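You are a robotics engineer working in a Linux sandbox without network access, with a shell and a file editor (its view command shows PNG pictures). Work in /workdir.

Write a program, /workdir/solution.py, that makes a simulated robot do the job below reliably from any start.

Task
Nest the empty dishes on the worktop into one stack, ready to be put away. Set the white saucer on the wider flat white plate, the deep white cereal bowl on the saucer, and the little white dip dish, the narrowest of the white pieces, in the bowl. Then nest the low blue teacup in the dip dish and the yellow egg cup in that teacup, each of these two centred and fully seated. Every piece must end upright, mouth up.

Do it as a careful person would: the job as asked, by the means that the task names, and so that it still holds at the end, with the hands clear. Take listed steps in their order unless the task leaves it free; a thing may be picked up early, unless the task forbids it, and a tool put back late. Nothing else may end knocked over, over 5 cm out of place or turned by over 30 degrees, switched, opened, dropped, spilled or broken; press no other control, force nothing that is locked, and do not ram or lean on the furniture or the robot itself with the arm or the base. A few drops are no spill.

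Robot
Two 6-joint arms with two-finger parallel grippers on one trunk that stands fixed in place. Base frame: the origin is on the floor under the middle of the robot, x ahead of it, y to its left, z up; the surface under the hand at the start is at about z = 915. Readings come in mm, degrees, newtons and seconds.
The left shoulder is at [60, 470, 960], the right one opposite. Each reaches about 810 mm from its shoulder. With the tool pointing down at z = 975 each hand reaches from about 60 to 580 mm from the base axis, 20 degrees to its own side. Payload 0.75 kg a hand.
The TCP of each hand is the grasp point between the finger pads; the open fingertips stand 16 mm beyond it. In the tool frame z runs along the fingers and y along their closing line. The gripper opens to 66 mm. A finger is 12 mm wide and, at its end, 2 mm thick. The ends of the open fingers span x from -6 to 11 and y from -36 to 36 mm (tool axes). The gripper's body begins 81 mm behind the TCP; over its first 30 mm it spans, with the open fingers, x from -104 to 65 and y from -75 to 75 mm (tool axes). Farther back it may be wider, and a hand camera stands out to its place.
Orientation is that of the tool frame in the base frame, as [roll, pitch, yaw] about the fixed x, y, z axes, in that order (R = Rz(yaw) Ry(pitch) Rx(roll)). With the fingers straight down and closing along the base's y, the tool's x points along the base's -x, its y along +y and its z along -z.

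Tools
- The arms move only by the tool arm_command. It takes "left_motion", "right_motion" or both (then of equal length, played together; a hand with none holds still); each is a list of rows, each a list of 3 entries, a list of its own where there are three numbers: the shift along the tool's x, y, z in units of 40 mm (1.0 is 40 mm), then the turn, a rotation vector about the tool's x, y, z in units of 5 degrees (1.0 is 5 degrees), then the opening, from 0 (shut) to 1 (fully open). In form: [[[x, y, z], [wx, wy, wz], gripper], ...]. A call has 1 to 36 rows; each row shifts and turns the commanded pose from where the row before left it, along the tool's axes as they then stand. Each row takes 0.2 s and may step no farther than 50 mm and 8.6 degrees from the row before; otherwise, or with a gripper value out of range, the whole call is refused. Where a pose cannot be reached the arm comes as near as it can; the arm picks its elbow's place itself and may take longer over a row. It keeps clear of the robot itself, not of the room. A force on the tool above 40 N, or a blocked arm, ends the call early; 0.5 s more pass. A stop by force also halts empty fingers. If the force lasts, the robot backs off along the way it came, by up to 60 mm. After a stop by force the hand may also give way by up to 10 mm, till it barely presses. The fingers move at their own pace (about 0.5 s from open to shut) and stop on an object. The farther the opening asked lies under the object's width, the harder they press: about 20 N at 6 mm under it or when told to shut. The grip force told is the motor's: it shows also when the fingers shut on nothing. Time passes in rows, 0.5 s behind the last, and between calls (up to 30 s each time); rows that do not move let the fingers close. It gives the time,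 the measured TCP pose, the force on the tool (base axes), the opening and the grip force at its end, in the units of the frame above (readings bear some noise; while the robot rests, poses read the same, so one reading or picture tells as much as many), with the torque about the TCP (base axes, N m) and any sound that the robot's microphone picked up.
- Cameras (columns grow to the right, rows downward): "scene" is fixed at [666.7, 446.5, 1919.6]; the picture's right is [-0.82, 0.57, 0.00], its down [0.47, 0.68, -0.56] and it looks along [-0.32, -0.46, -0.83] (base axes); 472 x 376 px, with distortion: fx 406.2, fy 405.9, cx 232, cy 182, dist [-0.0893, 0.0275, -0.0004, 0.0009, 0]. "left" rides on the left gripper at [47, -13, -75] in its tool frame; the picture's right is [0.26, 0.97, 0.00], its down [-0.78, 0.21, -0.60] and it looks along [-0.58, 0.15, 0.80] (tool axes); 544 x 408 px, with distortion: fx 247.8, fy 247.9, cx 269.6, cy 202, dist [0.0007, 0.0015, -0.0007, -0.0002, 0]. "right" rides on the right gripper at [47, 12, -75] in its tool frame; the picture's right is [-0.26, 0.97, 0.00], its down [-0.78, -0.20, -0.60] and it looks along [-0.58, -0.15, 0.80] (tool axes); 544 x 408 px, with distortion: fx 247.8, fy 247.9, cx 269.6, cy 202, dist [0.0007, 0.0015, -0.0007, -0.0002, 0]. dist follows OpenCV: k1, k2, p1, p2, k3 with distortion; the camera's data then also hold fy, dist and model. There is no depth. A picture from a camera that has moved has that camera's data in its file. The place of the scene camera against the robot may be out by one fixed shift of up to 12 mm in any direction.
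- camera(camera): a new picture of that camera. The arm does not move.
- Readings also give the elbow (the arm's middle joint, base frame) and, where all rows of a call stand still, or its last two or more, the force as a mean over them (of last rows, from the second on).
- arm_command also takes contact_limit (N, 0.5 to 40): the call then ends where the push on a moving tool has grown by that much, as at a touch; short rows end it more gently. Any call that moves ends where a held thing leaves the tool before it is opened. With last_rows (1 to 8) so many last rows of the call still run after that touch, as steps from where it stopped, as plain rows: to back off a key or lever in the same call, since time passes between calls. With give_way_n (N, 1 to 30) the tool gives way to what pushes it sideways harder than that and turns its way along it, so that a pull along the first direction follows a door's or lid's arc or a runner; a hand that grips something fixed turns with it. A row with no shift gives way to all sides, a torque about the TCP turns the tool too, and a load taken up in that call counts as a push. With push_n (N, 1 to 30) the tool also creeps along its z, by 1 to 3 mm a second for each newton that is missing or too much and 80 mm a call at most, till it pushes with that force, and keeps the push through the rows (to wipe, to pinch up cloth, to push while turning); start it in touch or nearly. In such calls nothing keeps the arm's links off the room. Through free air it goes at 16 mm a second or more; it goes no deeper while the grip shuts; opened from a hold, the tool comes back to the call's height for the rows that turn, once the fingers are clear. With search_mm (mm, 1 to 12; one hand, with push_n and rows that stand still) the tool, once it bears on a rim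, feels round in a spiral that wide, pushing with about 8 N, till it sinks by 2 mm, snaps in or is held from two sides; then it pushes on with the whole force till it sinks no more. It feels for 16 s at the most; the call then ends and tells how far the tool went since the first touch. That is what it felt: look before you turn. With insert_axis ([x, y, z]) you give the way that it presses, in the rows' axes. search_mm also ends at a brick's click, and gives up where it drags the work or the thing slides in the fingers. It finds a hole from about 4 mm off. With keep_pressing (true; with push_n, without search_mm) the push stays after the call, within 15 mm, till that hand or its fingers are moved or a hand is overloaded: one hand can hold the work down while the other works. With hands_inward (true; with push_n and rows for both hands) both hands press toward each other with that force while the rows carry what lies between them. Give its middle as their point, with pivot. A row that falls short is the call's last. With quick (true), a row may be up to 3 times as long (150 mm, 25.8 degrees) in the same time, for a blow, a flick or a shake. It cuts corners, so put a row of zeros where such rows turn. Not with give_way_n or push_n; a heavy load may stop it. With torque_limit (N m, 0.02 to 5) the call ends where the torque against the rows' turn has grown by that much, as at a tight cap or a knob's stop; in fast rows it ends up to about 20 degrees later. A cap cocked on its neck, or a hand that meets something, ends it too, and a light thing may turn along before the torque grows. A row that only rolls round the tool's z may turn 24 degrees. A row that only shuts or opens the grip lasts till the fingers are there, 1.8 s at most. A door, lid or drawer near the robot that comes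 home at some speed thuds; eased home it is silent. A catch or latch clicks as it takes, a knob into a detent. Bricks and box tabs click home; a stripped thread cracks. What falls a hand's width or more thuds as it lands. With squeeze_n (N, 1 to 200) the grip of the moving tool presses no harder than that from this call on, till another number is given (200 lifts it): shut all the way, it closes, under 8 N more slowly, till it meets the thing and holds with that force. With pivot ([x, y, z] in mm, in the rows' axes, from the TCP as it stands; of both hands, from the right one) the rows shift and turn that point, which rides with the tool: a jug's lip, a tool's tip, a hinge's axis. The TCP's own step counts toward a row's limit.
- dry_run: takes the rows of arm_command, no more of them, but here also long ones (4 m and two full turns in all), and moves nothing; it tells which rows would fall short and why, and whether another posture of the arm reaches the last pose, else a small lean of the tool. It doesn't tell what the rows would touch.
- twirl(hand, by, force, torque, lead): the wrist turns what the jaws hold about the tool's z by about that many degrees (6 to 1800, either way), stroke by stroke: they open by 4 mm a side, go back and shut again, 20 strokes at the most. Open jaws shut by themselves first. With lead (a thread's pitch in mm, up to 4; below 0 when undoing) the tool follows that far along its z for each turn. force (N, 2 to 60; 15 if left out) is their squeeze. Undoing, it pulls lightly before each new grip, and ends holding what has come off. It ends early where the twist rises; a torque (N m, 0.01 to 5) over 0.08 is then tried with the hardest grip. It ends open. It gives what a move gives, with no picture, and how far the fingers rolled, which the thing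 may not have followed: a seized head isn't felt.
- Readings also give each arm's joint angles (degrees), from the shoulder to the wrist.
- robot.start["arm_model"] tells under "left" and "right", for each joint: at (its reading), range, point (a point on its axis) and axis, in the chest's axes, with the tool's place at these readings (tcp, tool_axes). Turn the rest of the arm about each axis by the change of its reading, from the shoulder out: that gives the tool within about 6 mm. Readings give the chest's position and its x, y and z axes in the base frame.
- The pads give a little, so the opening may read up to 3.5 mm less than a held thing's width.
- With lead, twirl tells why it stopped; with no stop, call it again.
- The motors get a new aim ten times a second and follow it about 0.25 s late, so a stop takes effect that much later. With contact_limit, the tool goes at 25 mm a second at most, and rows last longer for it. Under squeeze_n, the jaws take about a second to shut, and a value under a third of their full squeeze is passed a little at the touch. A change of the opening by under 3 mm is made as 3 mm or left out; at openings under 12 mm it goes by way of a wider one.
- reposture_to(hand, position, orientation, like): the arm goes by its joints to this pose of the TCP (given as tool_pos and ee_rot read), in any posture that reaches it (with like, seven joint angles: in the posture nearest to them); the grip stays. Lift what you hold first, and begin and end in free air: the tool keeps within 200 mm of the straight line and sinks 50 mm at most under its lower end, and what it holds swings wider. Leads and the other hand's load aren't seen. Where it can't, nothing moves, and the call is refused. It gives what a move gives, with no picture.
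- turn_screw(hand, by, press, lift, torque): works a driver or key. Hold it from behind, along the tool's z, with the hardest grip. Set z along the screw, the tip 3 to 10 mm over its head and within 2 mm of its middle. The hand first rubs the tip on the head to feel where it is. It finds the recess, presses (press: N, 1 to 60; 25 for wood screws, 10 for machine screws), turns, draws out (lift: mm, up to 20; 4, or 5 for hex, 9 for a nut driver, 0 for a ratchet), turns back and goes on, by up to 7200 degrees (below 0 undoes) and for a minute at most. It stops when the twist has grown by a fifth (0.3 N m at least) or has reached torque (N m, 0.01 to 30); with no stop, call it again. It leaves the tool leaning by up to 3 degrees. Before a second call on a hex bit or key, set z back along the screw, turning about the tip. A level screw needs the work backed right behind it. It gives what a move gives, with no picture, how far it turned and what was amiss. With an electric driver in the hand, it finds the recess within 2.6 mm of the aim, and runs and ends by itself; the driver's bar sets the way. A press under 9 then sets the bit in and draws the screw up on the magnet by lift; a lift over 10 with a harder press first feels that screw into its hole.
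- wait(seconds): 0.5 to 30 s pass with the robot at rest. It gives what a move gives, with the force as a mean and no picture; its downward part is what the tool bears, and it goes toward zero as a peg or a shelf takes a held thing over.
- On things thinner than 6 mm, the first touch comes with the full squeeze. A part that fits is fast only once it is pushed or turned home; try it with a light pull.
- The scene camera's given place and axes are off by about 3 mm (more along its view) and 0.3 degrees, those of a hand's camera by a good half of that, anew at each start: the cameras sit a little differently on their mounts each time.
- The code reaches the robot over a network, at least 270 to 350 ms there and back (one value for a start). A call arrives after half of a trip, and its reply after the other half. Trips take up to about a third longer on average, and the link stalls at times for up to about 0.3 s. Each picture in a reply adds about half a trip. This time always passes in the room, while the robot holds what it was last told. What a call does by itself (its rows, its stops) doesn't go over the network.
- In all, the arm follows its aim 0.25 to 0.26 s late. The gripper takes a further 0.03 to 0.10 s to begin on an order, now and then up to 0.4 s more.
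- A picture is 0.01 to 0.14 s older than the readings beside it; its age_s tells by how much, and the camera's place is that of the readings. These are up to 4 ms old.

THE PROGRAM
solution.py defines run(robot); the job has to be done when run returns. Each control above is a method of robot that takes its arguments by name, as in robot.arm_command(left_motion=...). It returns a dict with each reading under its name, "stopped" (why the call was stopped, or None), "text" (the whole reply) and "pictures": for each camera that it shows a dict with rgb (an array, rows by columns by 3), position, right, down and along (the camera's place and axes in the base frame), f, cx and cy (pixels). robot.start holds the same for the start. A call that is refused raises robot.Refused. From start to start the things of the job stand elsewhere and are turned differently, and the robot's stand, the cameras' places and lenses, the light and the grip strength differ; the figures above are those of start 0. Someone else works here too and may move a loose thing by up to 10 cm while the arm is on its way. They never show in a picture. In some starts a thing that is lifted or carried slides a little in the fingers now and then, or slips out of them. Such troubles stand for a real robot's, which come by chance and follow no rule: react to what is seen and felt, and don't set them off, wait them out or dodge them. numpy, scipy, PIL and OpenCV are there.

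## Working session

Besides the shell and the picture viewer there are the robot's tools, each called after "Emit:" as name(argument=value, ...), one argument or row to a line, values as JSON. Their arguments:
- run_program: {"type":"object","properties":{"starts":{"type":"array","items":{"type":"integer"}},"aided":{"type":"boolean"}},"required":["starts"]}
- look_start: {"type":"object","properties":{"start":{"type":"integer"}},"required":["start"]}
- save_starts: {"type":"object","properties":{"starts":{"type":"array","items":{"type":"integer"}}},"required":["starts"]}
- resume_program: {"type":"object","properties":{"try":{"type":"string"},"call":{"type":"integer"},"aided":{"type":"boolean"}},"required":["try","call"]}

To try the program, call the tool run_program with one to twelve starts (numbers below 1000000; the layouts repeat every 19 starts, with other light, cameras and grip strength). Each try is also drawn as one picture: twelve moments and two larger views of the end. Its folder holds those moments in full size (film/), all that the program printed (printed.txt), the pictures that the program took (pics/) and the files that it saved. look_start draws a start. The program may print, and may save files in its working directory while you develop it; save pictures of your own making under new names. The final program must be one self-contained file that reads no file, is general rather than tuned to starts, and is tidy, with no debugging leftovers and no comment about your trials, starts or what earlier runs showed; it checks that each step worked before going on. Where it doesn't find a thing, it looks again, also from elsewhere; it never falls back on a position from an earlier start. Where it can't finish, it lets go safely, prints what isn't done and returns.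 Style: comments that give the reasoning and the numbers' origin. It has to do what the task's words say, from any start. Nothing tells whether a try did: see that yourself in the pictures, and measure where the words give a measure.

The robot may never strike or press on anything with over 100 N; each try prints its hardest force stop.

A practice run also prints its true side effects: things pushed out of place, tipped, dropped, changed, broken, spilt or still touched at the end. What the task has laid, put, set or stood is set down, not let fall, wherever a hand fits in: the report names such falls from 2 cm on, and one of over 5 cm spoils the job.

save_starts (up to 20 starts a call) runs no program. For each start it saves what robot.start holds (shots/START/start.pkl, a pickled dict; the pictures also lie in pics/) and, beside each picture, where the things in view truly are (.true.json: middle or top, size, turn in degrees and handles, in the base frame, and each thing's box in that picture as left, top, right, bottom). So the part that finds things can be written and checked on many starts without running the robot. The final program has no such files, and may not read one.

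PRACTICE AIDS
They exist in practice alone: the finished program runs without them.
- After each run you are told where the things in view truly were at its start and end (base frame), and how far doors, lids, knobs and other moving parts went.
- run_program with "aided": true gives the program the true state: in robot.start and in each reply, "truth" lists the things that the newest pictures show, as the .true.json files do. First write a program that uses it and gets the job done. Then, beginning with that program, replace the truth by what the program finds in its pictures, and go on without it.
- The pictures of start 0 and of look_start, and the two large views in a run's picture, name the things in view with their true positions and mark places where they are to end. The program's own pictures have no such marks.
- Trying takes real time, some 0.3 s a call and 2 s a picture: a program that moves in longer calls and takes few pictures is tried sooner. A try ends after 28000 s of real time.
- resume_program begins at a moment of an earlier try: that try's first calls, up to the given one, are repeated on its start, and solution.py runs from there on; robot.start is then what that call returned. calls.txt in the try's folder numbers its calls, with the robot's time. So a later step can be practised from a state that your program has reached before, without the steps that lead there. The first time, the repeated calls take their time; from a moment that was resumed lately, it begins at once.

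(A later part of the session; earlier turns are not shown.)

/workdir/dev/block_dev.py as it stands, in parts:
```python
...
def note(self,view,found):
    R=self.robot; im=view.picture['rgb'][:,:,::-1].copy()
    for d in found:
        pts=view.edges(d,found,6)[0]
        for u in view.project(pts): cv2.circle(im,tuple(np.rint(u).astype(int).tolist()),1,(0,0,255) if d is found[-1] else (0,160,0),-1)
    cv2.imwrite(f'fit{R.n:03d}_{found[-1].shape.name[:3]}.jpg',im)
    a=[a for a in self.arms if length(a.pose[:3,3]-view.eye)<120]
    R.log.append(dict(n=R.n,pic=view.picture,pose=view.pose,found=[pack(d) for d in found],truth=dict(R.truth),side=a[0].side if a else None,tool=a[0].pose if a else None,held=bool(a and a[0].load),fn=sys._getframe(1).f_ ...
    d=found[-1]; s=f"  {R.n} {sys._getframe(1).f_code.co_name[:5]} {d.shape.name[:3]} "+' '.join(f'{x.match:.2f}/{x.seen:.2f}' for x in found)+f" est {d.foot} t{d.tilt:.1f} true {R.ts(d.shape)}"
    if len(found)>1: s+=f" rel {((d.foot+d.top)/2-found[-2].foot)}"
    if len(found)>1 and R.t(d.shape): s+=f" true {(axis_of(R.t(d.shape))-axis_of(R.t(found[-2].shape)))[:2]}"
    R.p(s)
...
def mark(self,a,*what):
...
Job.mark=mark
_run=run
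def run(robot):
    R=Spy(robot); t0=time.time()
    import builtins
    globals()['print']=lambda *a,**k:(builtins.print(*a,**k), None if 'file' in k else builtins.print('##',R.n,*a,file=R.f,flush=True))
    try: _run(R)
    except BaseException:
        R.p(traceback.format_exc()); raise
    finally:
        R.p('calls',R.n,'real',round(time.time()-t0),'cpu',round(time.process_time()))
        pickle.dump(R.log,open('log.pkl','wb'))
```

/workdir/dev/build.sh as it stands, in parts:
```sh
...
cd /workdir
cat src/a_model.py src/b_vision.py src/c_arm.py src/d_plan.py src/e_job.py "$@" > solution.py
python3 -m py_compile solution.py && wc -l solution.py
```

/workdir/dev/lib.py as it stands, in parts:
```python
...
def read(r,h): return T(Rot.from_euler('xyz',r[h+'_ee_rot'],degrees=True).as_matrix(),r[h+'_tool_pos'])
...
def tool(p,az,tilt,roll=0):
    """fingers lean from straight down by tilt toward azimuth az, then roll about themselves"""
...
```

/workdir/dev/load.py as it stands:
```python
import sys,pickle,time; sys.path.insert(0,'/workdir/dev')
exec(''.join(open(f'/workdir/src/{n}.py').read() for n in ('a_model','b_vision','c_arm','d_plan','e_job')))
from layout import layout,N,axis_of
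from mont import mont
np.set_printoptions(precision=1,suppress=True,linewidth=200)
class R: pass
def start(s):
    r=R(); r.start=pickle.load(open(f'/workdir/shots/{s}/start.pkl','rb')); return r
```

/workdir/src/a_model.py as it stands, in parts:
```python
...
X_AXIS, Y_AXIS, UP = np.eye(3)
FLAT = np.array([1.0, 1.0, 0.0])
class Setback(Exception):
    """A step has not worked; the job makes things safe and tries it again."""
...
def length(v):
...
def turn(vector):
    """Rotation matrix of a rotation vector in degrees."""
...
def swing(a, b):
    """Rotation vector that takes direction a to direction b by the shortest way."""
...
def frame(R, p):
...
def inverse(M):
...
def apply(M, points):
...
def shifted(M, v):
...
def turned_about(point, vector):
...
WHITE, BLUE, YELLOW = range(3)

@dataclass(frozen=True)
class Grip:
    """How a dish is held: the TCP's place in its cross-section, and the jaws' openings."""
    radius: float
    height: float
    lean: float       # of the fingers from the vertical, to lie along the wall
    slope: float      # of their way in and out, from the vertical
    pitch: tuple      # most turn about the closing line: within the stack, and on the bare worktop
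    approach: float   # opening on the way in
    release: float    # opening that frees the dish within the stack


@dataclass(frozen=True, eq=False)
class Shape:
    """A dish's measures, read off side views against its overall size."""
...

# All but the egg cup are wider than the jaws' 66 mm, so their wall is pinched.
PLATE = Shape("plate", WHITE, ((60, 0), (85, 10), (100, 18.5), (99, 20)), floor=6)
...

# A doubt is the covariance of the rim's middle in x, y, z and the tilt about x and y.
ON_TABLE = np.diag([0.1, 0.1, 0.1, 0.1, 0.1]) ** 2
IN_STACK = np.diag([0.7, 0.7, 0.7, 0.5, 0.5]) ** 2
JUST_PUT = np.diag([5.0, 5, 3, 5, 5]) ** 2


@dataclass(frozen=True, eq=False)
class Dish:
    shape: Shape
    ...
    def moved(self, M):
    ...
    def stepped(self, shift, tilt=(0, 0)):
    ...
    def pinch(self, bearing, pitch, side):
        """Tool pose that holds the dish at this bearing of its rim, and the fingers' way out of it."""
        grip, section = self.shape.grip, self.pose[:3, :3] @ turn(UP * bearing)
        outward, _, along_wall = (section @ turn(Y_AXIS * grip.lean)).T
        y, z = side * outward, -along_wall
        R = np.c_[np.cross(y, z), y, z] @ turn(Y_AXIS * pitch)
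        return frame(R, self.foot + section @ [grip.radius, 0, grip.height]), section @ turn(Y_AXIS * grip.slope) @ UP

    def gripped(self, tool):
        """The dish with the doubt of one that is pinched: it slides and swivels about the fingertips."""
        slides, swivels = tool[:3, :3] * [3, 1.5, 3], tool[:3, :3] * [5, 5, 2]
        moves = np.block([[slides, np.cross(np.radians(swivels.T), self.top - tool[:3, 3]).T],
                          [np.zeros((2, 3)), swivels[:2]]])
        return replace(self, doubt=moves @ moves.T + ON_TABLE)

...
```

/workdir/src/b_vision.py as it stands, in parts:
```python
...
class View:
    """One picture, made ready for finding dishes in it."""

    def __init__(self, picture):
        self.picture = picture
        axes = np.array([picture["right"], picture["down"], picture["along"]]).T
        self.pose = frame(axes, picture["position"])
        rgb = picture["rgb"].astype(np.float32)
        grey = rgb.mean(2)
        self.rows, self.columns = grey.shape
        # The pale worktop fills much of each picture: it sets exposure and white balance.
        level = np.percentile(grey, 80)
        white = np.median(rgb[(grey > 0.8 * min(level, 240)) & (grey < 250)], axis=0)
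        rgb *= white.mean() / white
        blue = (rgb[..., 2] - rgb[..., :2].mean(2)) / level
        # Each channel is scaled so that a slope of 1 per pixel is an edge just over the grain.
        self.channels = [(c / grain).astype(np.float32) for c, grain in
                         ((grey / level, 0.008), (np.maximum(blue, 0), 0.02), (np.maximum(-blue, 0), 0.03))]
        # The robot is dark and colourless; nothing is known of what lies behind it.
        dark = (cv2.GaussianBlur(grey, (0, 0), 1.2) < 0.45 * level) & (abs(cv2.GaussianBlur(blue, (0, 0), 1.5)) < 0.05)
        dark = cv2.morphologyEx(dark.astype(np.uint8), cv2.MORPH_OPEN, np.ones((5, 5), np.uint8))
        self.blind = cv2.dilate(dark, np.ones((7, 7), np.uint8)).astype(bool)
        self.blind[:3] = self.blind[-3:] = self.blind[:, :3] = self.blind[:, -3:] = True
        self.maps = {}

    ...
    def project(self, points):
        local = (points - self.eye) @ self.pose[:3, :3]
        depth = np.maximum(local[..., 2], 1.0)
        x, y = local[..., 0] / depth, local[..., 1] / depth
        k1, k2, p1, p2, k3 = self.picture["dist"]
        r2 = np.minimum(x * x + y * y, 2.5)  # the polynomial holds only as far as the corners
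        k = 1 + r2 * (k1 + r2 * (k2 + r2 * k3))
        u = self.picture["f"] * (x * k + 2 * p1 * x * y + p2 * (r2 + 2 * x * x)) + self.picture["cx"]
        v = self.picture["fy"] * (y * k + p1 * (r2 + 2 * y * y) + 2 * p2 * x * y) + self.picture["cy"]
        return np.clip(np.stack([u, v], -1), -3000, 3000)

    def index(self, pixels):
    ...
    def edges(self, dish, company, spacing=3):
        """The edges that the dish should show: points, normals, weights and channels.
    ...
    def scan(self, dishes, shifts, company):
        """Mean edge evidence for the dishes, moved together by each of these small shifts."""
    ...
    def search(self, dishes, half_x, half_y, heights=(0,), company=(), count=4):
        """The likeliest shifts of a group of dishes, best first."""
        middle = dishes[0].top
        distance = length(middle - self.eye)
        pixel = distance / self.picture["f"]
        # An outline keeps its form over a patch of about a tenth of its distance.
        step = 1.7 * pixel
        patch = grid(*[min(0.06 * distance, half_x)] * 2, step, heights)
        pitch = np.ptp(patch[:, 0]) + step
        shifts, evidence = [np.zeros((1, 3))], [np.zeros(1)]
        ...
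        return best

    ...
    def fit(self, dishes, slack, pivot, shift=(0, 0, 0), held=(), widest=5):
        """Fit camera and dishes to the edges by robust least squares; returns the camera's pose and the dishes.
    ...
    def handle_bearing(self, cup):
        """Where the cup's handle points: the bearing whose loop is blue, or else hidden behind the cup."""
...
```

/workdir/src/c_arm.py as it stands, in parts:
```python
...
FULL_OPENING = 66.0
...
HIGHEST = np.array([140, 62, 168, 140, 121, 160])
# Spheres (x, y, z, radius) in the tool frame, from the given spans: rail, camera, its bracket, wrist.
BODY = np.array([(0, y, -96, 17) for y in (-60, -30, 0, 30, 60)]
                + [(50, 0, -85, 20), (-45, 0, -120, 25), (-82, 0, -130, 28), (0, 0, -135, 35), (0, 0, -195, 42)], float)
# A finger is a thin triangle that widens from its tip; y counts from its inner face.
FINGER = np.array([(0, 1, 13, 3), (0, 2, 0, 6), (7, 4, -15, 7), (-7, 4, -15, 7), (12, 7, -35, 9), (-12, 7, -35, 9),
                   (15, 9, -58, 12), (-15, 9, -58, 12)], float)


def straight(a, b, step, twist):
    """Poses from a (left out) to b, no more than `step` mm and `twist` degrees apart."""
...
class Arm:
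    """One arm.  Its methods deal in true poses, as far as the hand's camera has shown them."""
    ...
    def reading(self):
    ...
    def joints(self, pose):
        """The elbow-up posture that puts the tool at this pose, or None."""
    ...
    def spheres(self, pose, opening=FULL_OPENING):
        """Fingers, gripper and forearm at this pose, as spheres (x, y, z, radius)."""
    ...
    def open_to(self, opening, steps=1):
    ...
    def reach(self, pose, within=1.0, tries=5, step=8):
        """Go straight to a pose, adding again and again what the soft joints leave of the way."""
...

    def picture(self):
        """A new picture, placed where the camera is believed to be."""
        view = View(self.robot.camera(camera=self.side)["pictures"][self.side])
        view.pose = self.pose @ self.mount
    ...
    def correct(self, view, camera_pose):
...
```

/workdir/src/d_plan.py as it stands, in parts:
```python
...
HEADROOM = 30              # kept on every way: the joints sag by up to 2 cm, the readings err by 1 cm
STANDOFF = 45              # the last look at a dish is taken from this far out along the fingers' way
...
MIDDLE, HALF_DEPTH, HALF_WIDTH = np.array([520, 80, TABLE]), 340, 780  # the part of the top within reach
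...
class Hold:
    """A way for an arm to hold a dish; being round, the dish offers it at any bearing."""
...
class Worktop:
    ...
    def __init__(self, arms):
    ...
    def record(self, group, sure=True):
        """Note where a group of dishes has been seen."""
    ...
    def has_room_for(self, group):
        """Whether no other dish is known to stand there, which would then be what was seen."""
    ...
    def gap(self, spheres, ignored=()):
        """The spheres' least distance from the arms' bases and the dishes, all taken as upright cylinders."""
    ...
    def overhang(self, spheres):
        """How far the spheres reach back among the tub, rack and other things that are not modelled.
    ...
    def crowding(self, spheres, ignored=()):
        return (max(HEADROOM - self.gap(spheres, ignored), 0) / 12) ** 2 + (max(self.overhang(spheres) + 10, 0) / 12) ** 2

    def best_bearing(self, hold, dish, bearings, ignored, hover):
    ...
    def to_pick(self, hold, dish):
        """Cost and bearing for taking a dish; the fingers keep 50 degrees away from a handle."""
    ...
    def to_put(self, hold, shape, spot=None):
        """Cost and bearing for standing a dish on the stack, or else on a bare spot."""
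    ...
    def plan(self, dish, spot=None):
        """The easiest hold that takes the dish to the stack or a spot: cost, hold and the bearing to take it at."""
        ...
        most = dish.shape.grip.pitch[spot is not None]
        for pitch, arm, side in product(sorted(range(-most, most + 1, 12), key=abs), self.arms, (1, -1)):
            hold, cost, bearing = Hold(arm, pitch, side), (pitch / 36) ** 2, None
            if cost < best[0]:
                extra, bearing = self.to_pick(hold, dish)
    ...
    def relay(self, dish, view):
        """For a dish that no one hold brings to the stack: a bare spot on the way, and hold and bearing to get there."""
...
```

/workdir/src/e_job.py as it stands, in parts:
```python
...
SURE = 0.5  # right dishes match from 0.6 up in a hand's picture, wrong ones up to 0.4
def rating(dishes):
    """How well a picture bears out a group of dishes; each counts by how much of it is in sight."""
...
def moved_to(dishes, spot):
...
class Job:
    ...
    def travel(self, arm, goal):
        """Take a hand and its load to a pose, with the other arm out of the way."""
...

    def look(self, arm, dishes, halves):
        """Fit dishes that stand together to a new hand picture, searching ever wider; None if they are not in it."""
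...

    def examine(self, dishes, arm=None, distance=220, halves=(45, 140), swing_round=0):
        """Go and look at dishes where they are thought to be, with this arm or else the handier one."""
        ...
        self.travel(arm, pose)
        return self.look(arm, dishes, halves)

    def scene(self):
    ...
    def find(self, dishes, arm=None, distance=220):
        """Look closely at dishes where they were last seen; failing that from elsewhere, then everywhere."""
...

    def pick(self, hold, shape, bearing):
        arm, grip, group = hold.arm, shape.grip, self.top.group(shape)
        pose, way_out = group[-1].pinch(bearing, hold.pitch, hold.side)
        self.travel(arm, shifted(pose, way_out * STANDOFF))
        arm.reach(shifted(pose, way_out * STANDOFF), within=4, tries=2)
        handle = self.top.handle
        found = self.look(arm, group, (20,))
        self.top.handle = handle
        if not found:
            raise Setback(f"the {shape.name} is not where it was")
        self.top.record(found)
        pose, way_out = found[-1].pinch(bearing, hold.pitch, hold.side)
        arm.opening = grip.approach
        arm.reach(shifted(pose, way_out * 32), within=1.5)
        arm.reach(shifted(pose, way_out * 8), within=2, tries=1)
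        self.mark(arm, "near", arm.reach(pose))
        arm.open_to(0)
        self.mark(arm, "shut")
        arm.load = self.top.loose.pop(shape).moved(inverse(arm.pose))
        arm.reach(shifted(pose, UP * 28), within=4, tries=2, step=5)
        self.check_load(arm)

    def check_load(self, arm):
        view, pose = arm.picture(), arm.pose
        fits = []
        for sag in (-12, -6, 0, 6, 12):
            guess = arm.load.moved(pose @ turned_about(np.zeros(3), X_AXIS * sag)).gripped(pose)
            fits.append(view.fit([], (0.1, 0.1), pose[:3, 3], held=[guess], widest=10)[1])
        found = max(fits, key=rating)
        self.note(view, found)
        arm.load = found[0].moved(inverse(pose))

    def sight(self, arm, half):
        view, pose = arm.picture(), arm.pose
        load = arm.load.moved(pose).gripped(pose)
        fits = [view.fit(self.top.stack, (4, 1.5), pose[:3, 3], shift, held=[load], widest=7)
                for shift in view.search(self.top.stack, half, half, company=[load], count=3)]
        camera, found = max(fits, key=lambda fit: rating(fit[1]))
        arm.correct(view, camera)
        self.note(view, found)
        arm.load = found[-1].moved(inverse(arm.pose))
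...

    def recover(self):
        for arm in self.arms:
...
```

View /workdir/dev/v.png

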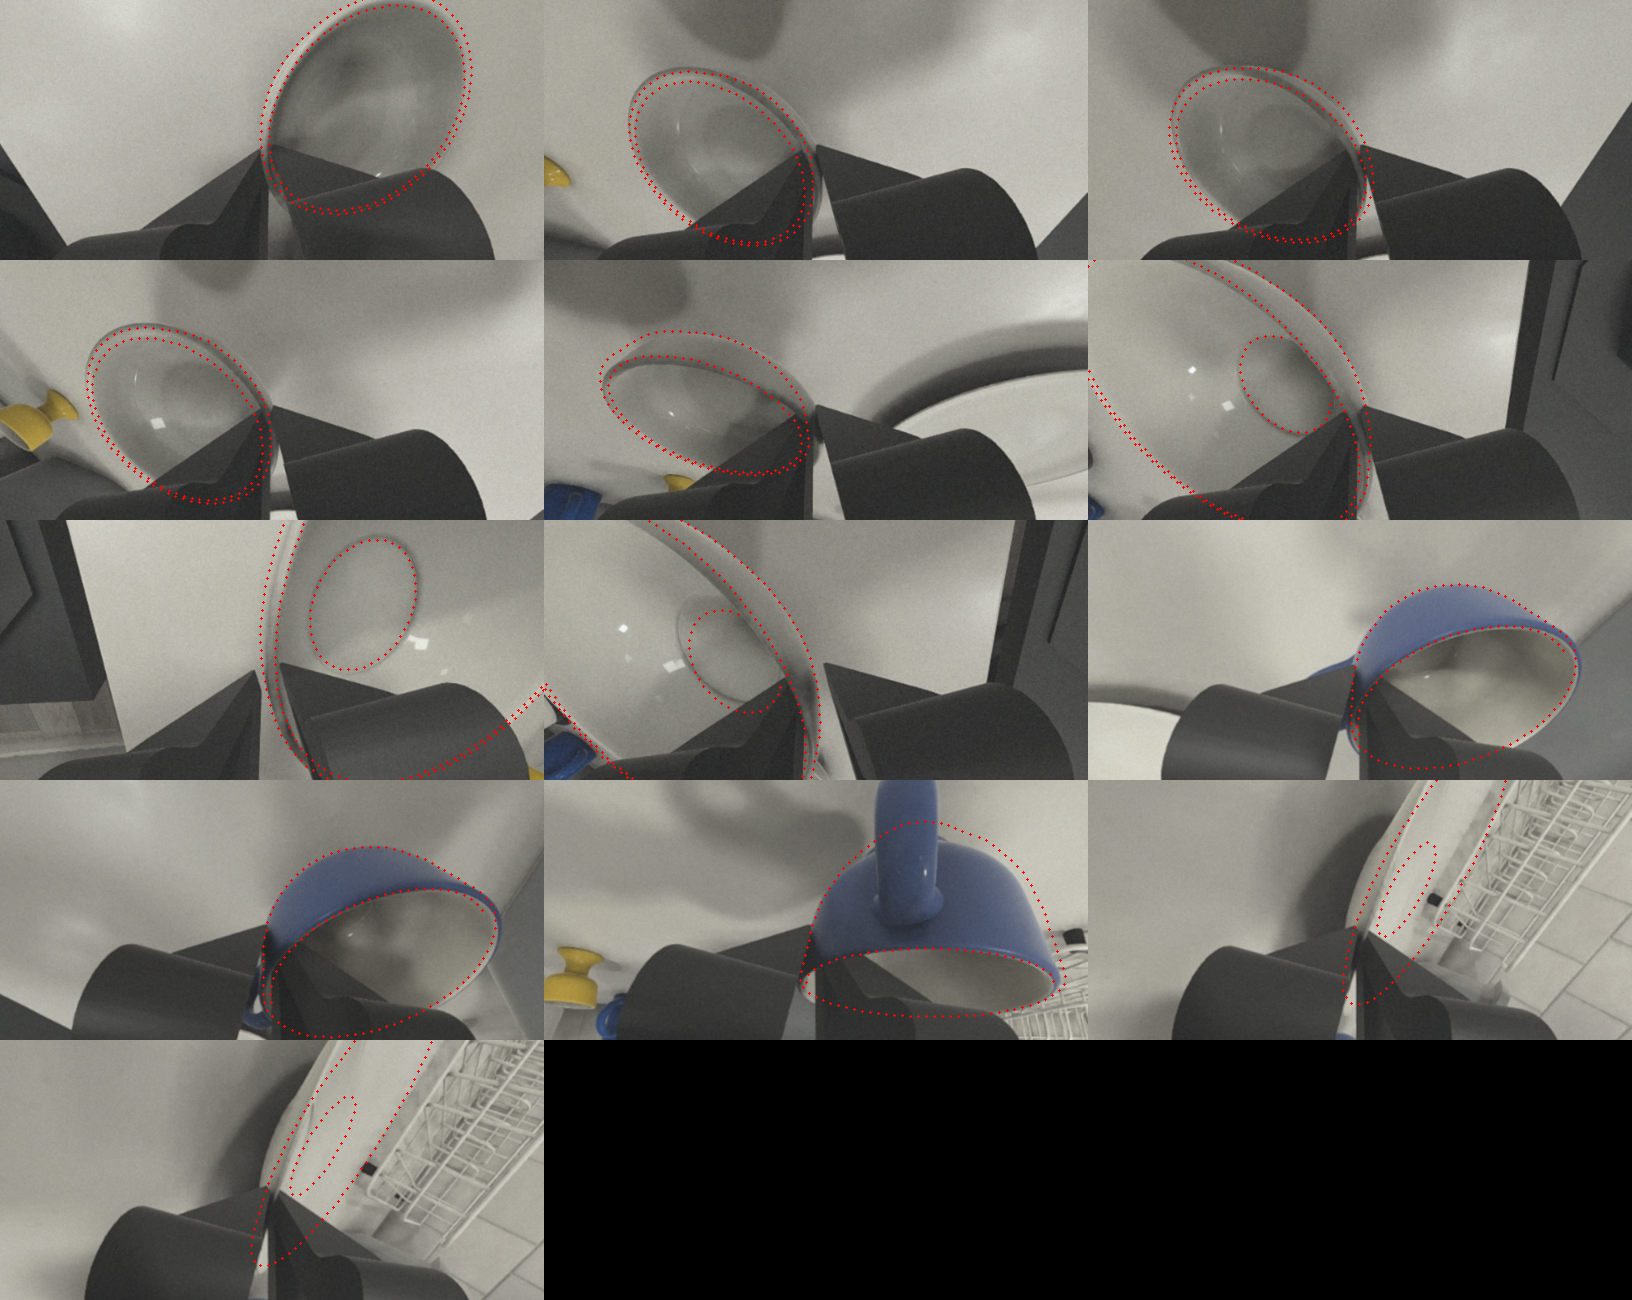

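```bash
cd /workdir; python3 - <<'E'
p='src/a_model.py'; s=open(p).read()
old=s[s.index("@dataclass(frozen=True)\nclass Grip"):s.index("@dataclass(frozen=True, eq=False)\nclass Shape")]
new='''@dataclass(frozen=True)
class Grip:
    """How a dish is held."""
    tips: tuple      # (radius, height) of the point between the fingertips, in the dish's cross-section
    lean: float      # of the fingers, outward from the vertical
    slope: float     # of their way in and out, likewise
    pitch: tuple     # most turn about the closing line: within the stack, and on the bare worktop
    approach: float  # opening on the way in
    release: float   # opening that frees the dish within the stack
    sag: float = 0   # by which the dish hangs where the fingers cannot lie along its wall
    lift: float = 1  # of the fingertips when they let go, over their place on the standing dish


'''
s=s.replace(old,new)
old=s[s.index("# All but the egg cup"):s.index("ORDER = ")]
new='''# All but the egg cup are wider than the jaws' 66 mm, so their wall is pinched.  The fingers are
# wedges: their backs slope by 23 degrees, and that decides what room they need in the stack.
PLATE = Shape("plate", WHITE, ((60, 0), (85, 10), (100, 18.5), (99, 20)), floor=6)
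# The saucer's wall rises at only 28 degrees.  The fingers come 40 degrees over the worktop, so that
# the lower one fits between saucer and plate; the saucer hangs, and the plate levels it again.
SAUCER = Shape("saucer", WHITE, ((34, 0), (45, 4), (62, 11.5), (75, 18.5), (74, 20)), floor=6, ring=(30, 6),
               grip=Grip((61.5, 17.2), 50, 66, (0, 0), 28, 18, sag=17, lift=0))
BOWL = Shape("bowl", WHITE, ((34, 0), (38, 8), (53, 20), (65, 35), (71.4, 51), (74.8, 66.5), (74, 68)),
             floor=8, lip=3.5, ring=(33, 8), grip=Grip((69, 46), 17, 14, (36, 48), 34, 32))
# The bowl leaves no room for leaning fingers, so the dip dish hangs from steep ones.  It is let go
# when the far edge of its foot stands, which leaves the pinched side 9 mm to tip down.
DIP_DISH = Shape("dip dish", WHITE, ((24, 0), (33, 8), (40, 18), (42.5, 28.7), (41.5, 30)), floor=8, lip=3,
                 grip=Grip((38.5, 17), 5, 3, (24, 48), 28, 16, sag=8, lift=9))
TEACUP = Shape("teacup", BLUE, ((22, 0), (24, 5), (32, 18), (38.7, 29), (41, 40), (43, 61), (42, 62)),
               floor=7, lip=2.5, handle=69, grip=Grip((40.3, 45), 8, 5, (36, 48), 30, 24))
# The egg cup is held across its bowl, near the rim, which comes to stand 7 mm over the teacup's.
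EGG_CUP = Shape("egg cup", YELLOW, ((11, 27), (18, 31), (22.5, 37), (24, 45), (25, 61), (24, 62)),
                floor=32, lip=2.5, ring=(22, 3), grip=Grip((0, 46), 0, 0, (36, 66), 66, 56))
'''
s=s.replace(old,new)
old=s[s.index("# A doubt is"):s.index("@dataclass(frozen=True, eq=False)\nclass Dish")]
new='''# A doubt is the covariance of the rim's middle in x, y, z and the tilt about x and y.
ON_TABLE = np.diag([0.1, 0.1, 0.1, 0.1, 0.1]) ** 2
IN_STACK = np.diag([1.0, 1, 0.4, 0.3, 0.3]) ** 2
ASKEW = np.diag([5.0, 5, 3, 6, 6]) ** 2
TIPS = np.array([0, 0, 16.0])  # the fingertips in the tool frame


'''
s=s.replace(old,new)
s=s.replace('''        return frame(R, self.foot + section @ [grip.radius, 0, grip.height]), section @ turn(Y_AXIS * grip.slope) @ UP
''','''        # Pitched fingers turn about the TCP, which keeps what touches the wall evenly about the bearing.
        place = self.foot + section @ [grip.tips[0], 0, grip.tips[1]] + along_wall * (R @ TIPS @ z)
        return frame(R, place), section @ turn(Y_AXIS * grip.slope) @ UP
''')
s=s.replace('''        slides, swivels = tool[:3, :3] * [3, 1.5, 3], tool[:3, :3] * [5, 5, 2]
        moves = np.block([[slides, np.cross(np.radians(swivels.T), self.top - tool[:3, 3]).T],''','''        slides, swivels = tool[:3, :3] * [2, 1.5, 2], tool[:3, :3] * [3, 3, 2]
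        moves = np.block([[slides, np.cross(np.radians(swivels.T), self.top - apply(tool, TIPS)).T],''')
open(p,'w').write(s)

p='src/b_vision.py'; s=open(p).read()
s=s.replace('''    def __init__(self, picture):
        self.picture = picture
        axes = np.array([picture["right"], picture["down"], picture["along"]]).T
        self.pose = frame(axes, picture["position"])
        rgb = picture["rgb"].astype(np.float32)
''','''    def __init__(self, picture, scale=1.0):
        self.picture, self.scale, self.focal = picture, scale, picture["f"] * scale
        axes = np.array([picture["right"], picture["down"], picture["along"]]).T
        self.pose = frame(axes, picture["position"])
        rgb = cv2.resize(picture["rgb"].astype(np.float32), None, fx=scale, fy=scale, interpolation=cv2.INTER_AREA)
''')
s=s.replace("return np.clip(np.stack([u, v], -1), -3000, 3000)","return np.clip((np.stack([u, v], -1) + 0.5) * self.scale - 0.5, -3000, 3000)")
s=s.replace('pixel = distance / self.picture["f"]','pixel = distance / self.focal')
open(p,'w').write(s)

p='src/c_arm.py'; s=open(p).read()
old=s[s.index("# Spheres (x, y, z, radius) in the tool frame"):s.index("def straight(")]
new='''# Spheres (x, y, z, radius) in the tool frame, from the given spans: rail, camera, its bracket, wrist.
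BODY = np.array([(0, y, -96, 17) for y in (-60, -30, 0, 30, 60)]
                + [(48, 0, -85, 18), (-45, 0, -115, 25), (-78, 0, -112, 28), (0, 0, -135, 35), (0, 0, -195, 42)], float)
# A finger, as measured in the other hand's pictures; y counts from its inner face.
FINGER = np.array([(0, 1, 13, 3), (0, 4, 0, 7), (7, 9, -20, 9), (-7, 9, -20, 9), (13, 13, -45, 13), (-13, 13, -45, 13)], float)


'''
s=s.replace(old,new)
s=s.replace('''    def picture(self):
        """A new picture, placed where the camera is believed to be."""
        view = View(self.robot.camera(camera=self.side)["pictures"][self.side])''','''    def picture(self, scale=1.0):
        """A new picture, placed where the camera is believed to be."""
        view = View(self.robot.camera(camera=self.side)["pictures"][self.side], scale)''')
open(p,'w').write(s)

p='src/d_plan.py'; s=open(p).read()
s=s.replace('''        return (max(HEADROOM - self.gap(spheres, ignored), 0) / 12) ** 2 + (max(self.overhang(spheres) + 10, 0) / 12) ** 2
''','''        """The cost of the hand's being near dishes, the clutter or, with its body, the worktop."""
        lacks = HEADROOM - self.gap(spheres, ignored), self.overhang(spheres) + 10, 1.5 * (HEADROOM - self.height(spheres[-len(BODY):]))
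        return sum((max(lack, 0) / 12) ** 2 for lack in lacks)
''')
s=s.replace('''        for pitch, arm, side in product(sorted(range(-most, most + 1, 12), key=abs), self.arms, (1, -1)):
            hold, cost, bearing = Hold(arm, pitch, side), (pitch / 36) ** 2, None
''','''        pitches = sorted({0, most, -most, *range(12, most, 12), *range(-12, -most, -12)}, key=abs)
        for pitch, arm, side in product(pitches, self.arms, (1, -1)):
            hold, cost, bearing = Hold(arm, pitch, side), (pitch / 36) ** 2, None
            # The camera is off the fingers' plane, and sees more from the dish's inner side.
            if side * arm.mount[1, 3] > 0:
                cost += dish.shape.grip.lean / 30
''')
open(p,'w').write(s)

p='src/e_job.py'; s=open(p).read()
old=s[s.index("    def look("):s.index("    def examine(")]
new='''    def look(self, arm, dishes, halves, scale=1.0):
        """Fit dishes that stand together to a new hand picture, searching ever wider; None if they are not in it."""
        view, slack, pivot = arm.picture(scale), (6, 2.5), arm.pose[:3, 3]
        for half in halves:
            shifts = view.search(dishes, half, half, (-8, 0, 8) if half < 60 else (0,), count=3)
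            fits = [view.fit(dishes, slack, pivot, shift) for shift in shifts]
            camera, found = max(fits, key=lambda fit: rating(fit[1]))
            # The dishes of a stack slide easily on one another, so each is also sought by itself.
            for i in reversed(range(len(dishes) * (len(dishes) > 1))):
                with view.placed(camera):
                    shifts = view.search([found[i]], 20, 20, company=found, count=2)
                fits = [view.fit([*found[:i], found[i].stepped(shift), *found[i + 1:]], slack, pivot, camera=camera, widest=3)
                        for shift in shifts if length(shift) > 1.5]
                camera, found = max([(camera, found), *fits], key=lambda fit: rating(fit[1]))
            if rating(found) > SURE and self.top.has_room_for(found):
                arm.correct(view, camera)
                if found[-1].shape.handle:
                    self.top.handle = view.handle_bearing(found[-1])
                self.note(view, found)
                return found
        self.note(view, found)
        return None

'''
new=new.replace('''                with view.placed(camera):
                    shifts = view.search([found[i]], 20, 20, company=found, count=2)
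                fits = [view.fit([*found[:i], found[i].stepped(shift), *found[i + 1:]], slack, pivot, camera=camera, widest=3)
                        for shift in shifts if length(shift) > 1.5]
''','''                given, view.pose = view.pose, camera
                fits = [view.fit([*found[:i], found[i].stepped(shift), *found[i + 1:]], slack, pivot, widest=3)
                        for shift in view.search([found[i]], 20, 20, company=found, count=2) if length(shift) > 1.5]
                view.pose = given
''')
s=s.replace(old,new)
old=s[s.index("    def pick("):s.index("    def recover(")]
new='''    def pick(self, hold, shape, bearing):
        arm, grip, group = hold.arm, shape.grip, self.top.group(shape)
        pose, way_out = group[-1].pinch(bearing, hold.pitch, hold.side)
        self.travel(arm, shifted(pose, way_out * STANDOFF))
        arm.reach(shifted(pose, way_out * STANDOFF), within=4, tries=2)
        handle = self.top.handle
        found = self.look(arm, group, (20,), 0.7)
        self.top.handle = handle
        if not found:
            raise Setback(f"the {shape.name} is not where it was")
        self.top.record(found)
        pose, way_out = found[-1].pinch(bearing, hold.pitch, hold.side)
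        arm.opening = grip.approach
        arm.reach(shifted(pose, way_out * 32), within=1.5)
        arm.reach(shifted(pose, way_out * 8), within=2, tries=1)
        self.mark(arm, "near", arm.reach(pose))
        arm.open_to(0)
        self.mark(arm, "shut")
        dish = self.top.loose.pop(shape).moved(inverse(arm.pose))
        arm.load = dish.moved(turned_about(TIPS, turn(Y_AXIS * -hold.pitch) @ X_AXIS * -grip.sag * hold.side))
        arm.reach(shifted(pose, UP * (HEADROOM + found[-1].foot[2] - arm.load.moved(pose).lowest)), within=5, tries=2, step=5)
        self.check_load(arm, arm.picture(0.5))

    def check_load(self, arm, view):
        pose = arm.pose
        slides = np.array([[0, y, z] for y, z in product(range(-4, 5), range(-2, 9, 2))])
        guesses = []
        for swivel in product(range(-12, 13, 3), range(-12, 13, 4), [0]):
            guess = arm.load.moved(pose @ turned_about(TIPS, swivel))
            evidence = view.scan([guess], slides @ pose[:3, :3].T, []) - 0.002 * (length(np.array(swivel)) + length(slides))
            guesses.append((evidence.max(), guess.stepped(pose[:3, :3] @ slides[evidence.argmax()])))
        guesses = [arm.load.moved(pose)] + [guess for _, guess in sorted(guesses, key=lambda g: -g[0])[:3]]
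        fits = [view.fit([], (0.1, 0.1), pose[:3, 3], held=[guess.gripped(pose)], widest=4)[1][0] for guess in guesses]
        best = max(fits, key=lambda dish: dish.score)
        if best.score < fits[0].score + 0.1:
            best = fits[0]
        self.note(view, [best])
        if best.shape.colour != WHITE or best is not fits[0]:
            arm.load = best.moved(inverse(pose))

    def sight(self, arm, half):
        view, pose = arm.picture(0.5), arm.pose
        self.check_load(arm, view)
        load = replace(arm.load.moved(pose), doubt=ON_TABLE)
        fits = [view.fit(self.top.stack, (3, 1), pose[:3, 3], shift, held=[load], widest=4)
                for shift in view.search(self.top.stack, half, half, (-4, 0, 4), company=[load], count=3)]
        camera, found = max(fits, key=lambda fit: rating(fit[1][:-1]))
        arm.correct(view, camera)
        self.note(view, found)
        self.top.stack = moved_to(self.top.stack, found[0].foot)

    def poised(self, hold, bearing, seat):
        """The tool pose at which the load, as it sits in the fingers, is let go on a seat."""
        arm, shape = hold.arm, hold.arm.load.shape
        pose = Dish(shape, seat).pinch(bearing, hold.pitch, hold.side)[0]
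        load = arm.load.moved(pose)
        level = turned_about(apply(pose, TIPS), swing(load.axis, UP))
        # A hanging dish is levelled by its seat, and its standing edge then slides outward.
        lift = (UP - 0.45 * turn(UP * bearing) @ X_AXIS * bool(shape.grip.sag)) * shape.grip.lift
        return shifted(pose if shape.grip.sag else level @ pose, seat - apply(level, load.foot) + lift)

    def put(self, hold, spot=None):
        arm, shape, top = hold.arm, hold.arm.load.shape, self.top
        bearing = top.to_put(hold, shape, spot)[1]

        def over(height):
            """The pose that has the load's lowest point at least this high over its seat."""
            seat = top.seat if spot is None else spot
            pose = self.poised(hold, bearing, seat)
            return shifted(pose, UP * max(seat[2] + height - arm.load.moved(pose).lowest, 0)) if height else pose

        if spot is None:
            rim = max(d.top[2] for d in top.stack) - top.seat[2]
            self.travel(arm, over(rim + HEADROOM))
            arm.reach(over(rim + 20), within=5, tries=2)
            self.sight(arm, 25)
            for height in sorted({rim + 6, min(rim + 6, 20), 6}, reverse=True):
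                self.mark(arm, "to", round(height), arm.reach(over(height), within=1.5))
                self.sight(arm, 4)
        else:
            self.travel(arm, over(HEADROOM))
            self.check_load(arm, arm.picture(0.5))
            arm.reach(over(8), within=2)
        self.mark(arm, "seat", arm.reach(over(0), within=1.5, tries=2, step=3))
        arm.load = None
        arm.open_to(shape.grip.release, 2)
        self.mark(arm, "open")
        way_out = Dish(shape, MIDDLE).pinch(bearing, hold.pitch, hold.side)[1]
        arm.reach(shifted(arm.pose, way_out * STANDOFF), within=8, tries=2, step=5)
        self.mark(arm, "out")
        arm.opening = FULL_OPENING
        top.loose[shape] = Dish(shape, top.seat, doubt=ASKEW) if spot is None else Dish(shape, spot)

    def nest(self, shape):
        top = self.top
        dish = top.loose[shape]
        spot = None
        cost, hold, bearing = top.plan(dish)
        if hold is None:
            spot, hold, bearing = top.relay(dish, self.scene())
        self.mark(hold.arm, "plan", shape.name, hold.arm.side, hold.pitch, hold.side, bearing, spot)
        if spot is None:
            self.find(top.stack, hold.arm, 240)
        self.find(top.group(shape), hold.arm)
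        self.pick(hold, shape, top.to_pick(hold, top.loose[shape])[1])
        self.put(hold, spot)
        self.find(top.group(shape), hold.arm)
        if spot is None:
            dish = top.loose.pop(shape)
            top.stack.append(Dish(shape, FLAT * dish.top + UP * top.seat[2], doubt=IN_STACK))

'''
s=s.replace(old,new)
s=s.replace('''            return self.look(arm, dishes, halves)''','''XX''')
open(p,'w').write(s)

p='dev/block_dev.py'; s=open(p).read()
s=s.replace("for u in view.project(pts): cv2.circle","for u in (view.project(pts)+.5)/view.scale-.5: cv2.circle")
s=s.replace("pts=view.edges(d,found,6)[0]","pts=view.edges(d,found,6*view.scale)[0]")
s=s.replace("fn=sys._getframe(1).f_code.co_name))","fn=sys._getframe(1).f_code.co_name,scale=view.scale))")
s=s.replace("cv2.imwrite(f'fit{R.n:03d}_{found[-1].shape.name[:3]}.jpg',im)","cv2.imwrite(f'fit{R.n:03d}_{found[-1].shape.name[:3]}.jpg',im)")
s=s.replace("_run=run","""_follow=Arm.follow
JL=[]
def follow(self,poses):
    E=self.error
    try: _follow(self,poses)
    finally:
        JL.append(dict(n=self.robot.n,side=self.side,cmd=self.joints(self.command@E),q=self.joints(self.reading@E),load=self.load.shape.name if self.load else None,rows=len(poses),dp=self.command[:3,3]-self.reading[:3,3]))
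Arm.follow=follow
_run=run""")
s=s.replace("        pickle.dump(R.log,open('log.pkl','wb'))","        pickle.dump(R.log,open('log.pkl','wb')); pickle.dump(JL,open('joints.pkl','wb'))")
open(p,'w').write(s)
E
cd dev; python3 - <<'E'
from load import *
d=Dish(SAUCER,np.array([0,0,915.]))
for side,pitch in product((1,-1),(0,24)):
    P,_=d.pinch(180,pitch,side); l=d.moved(inverse(P)).moved(turned_about(TIPS, turn(Y_AXIS * -pitch) @ X_AXIS * -17*side)).moved(P); print(side,pitch,l.foot,l.axis*100,apply(P,TIPS))
E
./build.sh dev/block_dev.py
```

```text
1 0 [ -7.7   0.  897.8] [29.2 -0.  95.6] [-61.5   0.  932.2]
1 24 [ -7.7   0.  897.8] [29.2 -0.  95.6] [-61.5  -6.5 932.2]
-1 0 [ -7.7   0.  897.8] [29.2 -0.  95.6] [-61.5   0.  932.2]
-1 24 [ -7.7  -0.  897.8] [29.2  0.  95.6] [-61.5   6.5 932.2]
1203 solution.py
```

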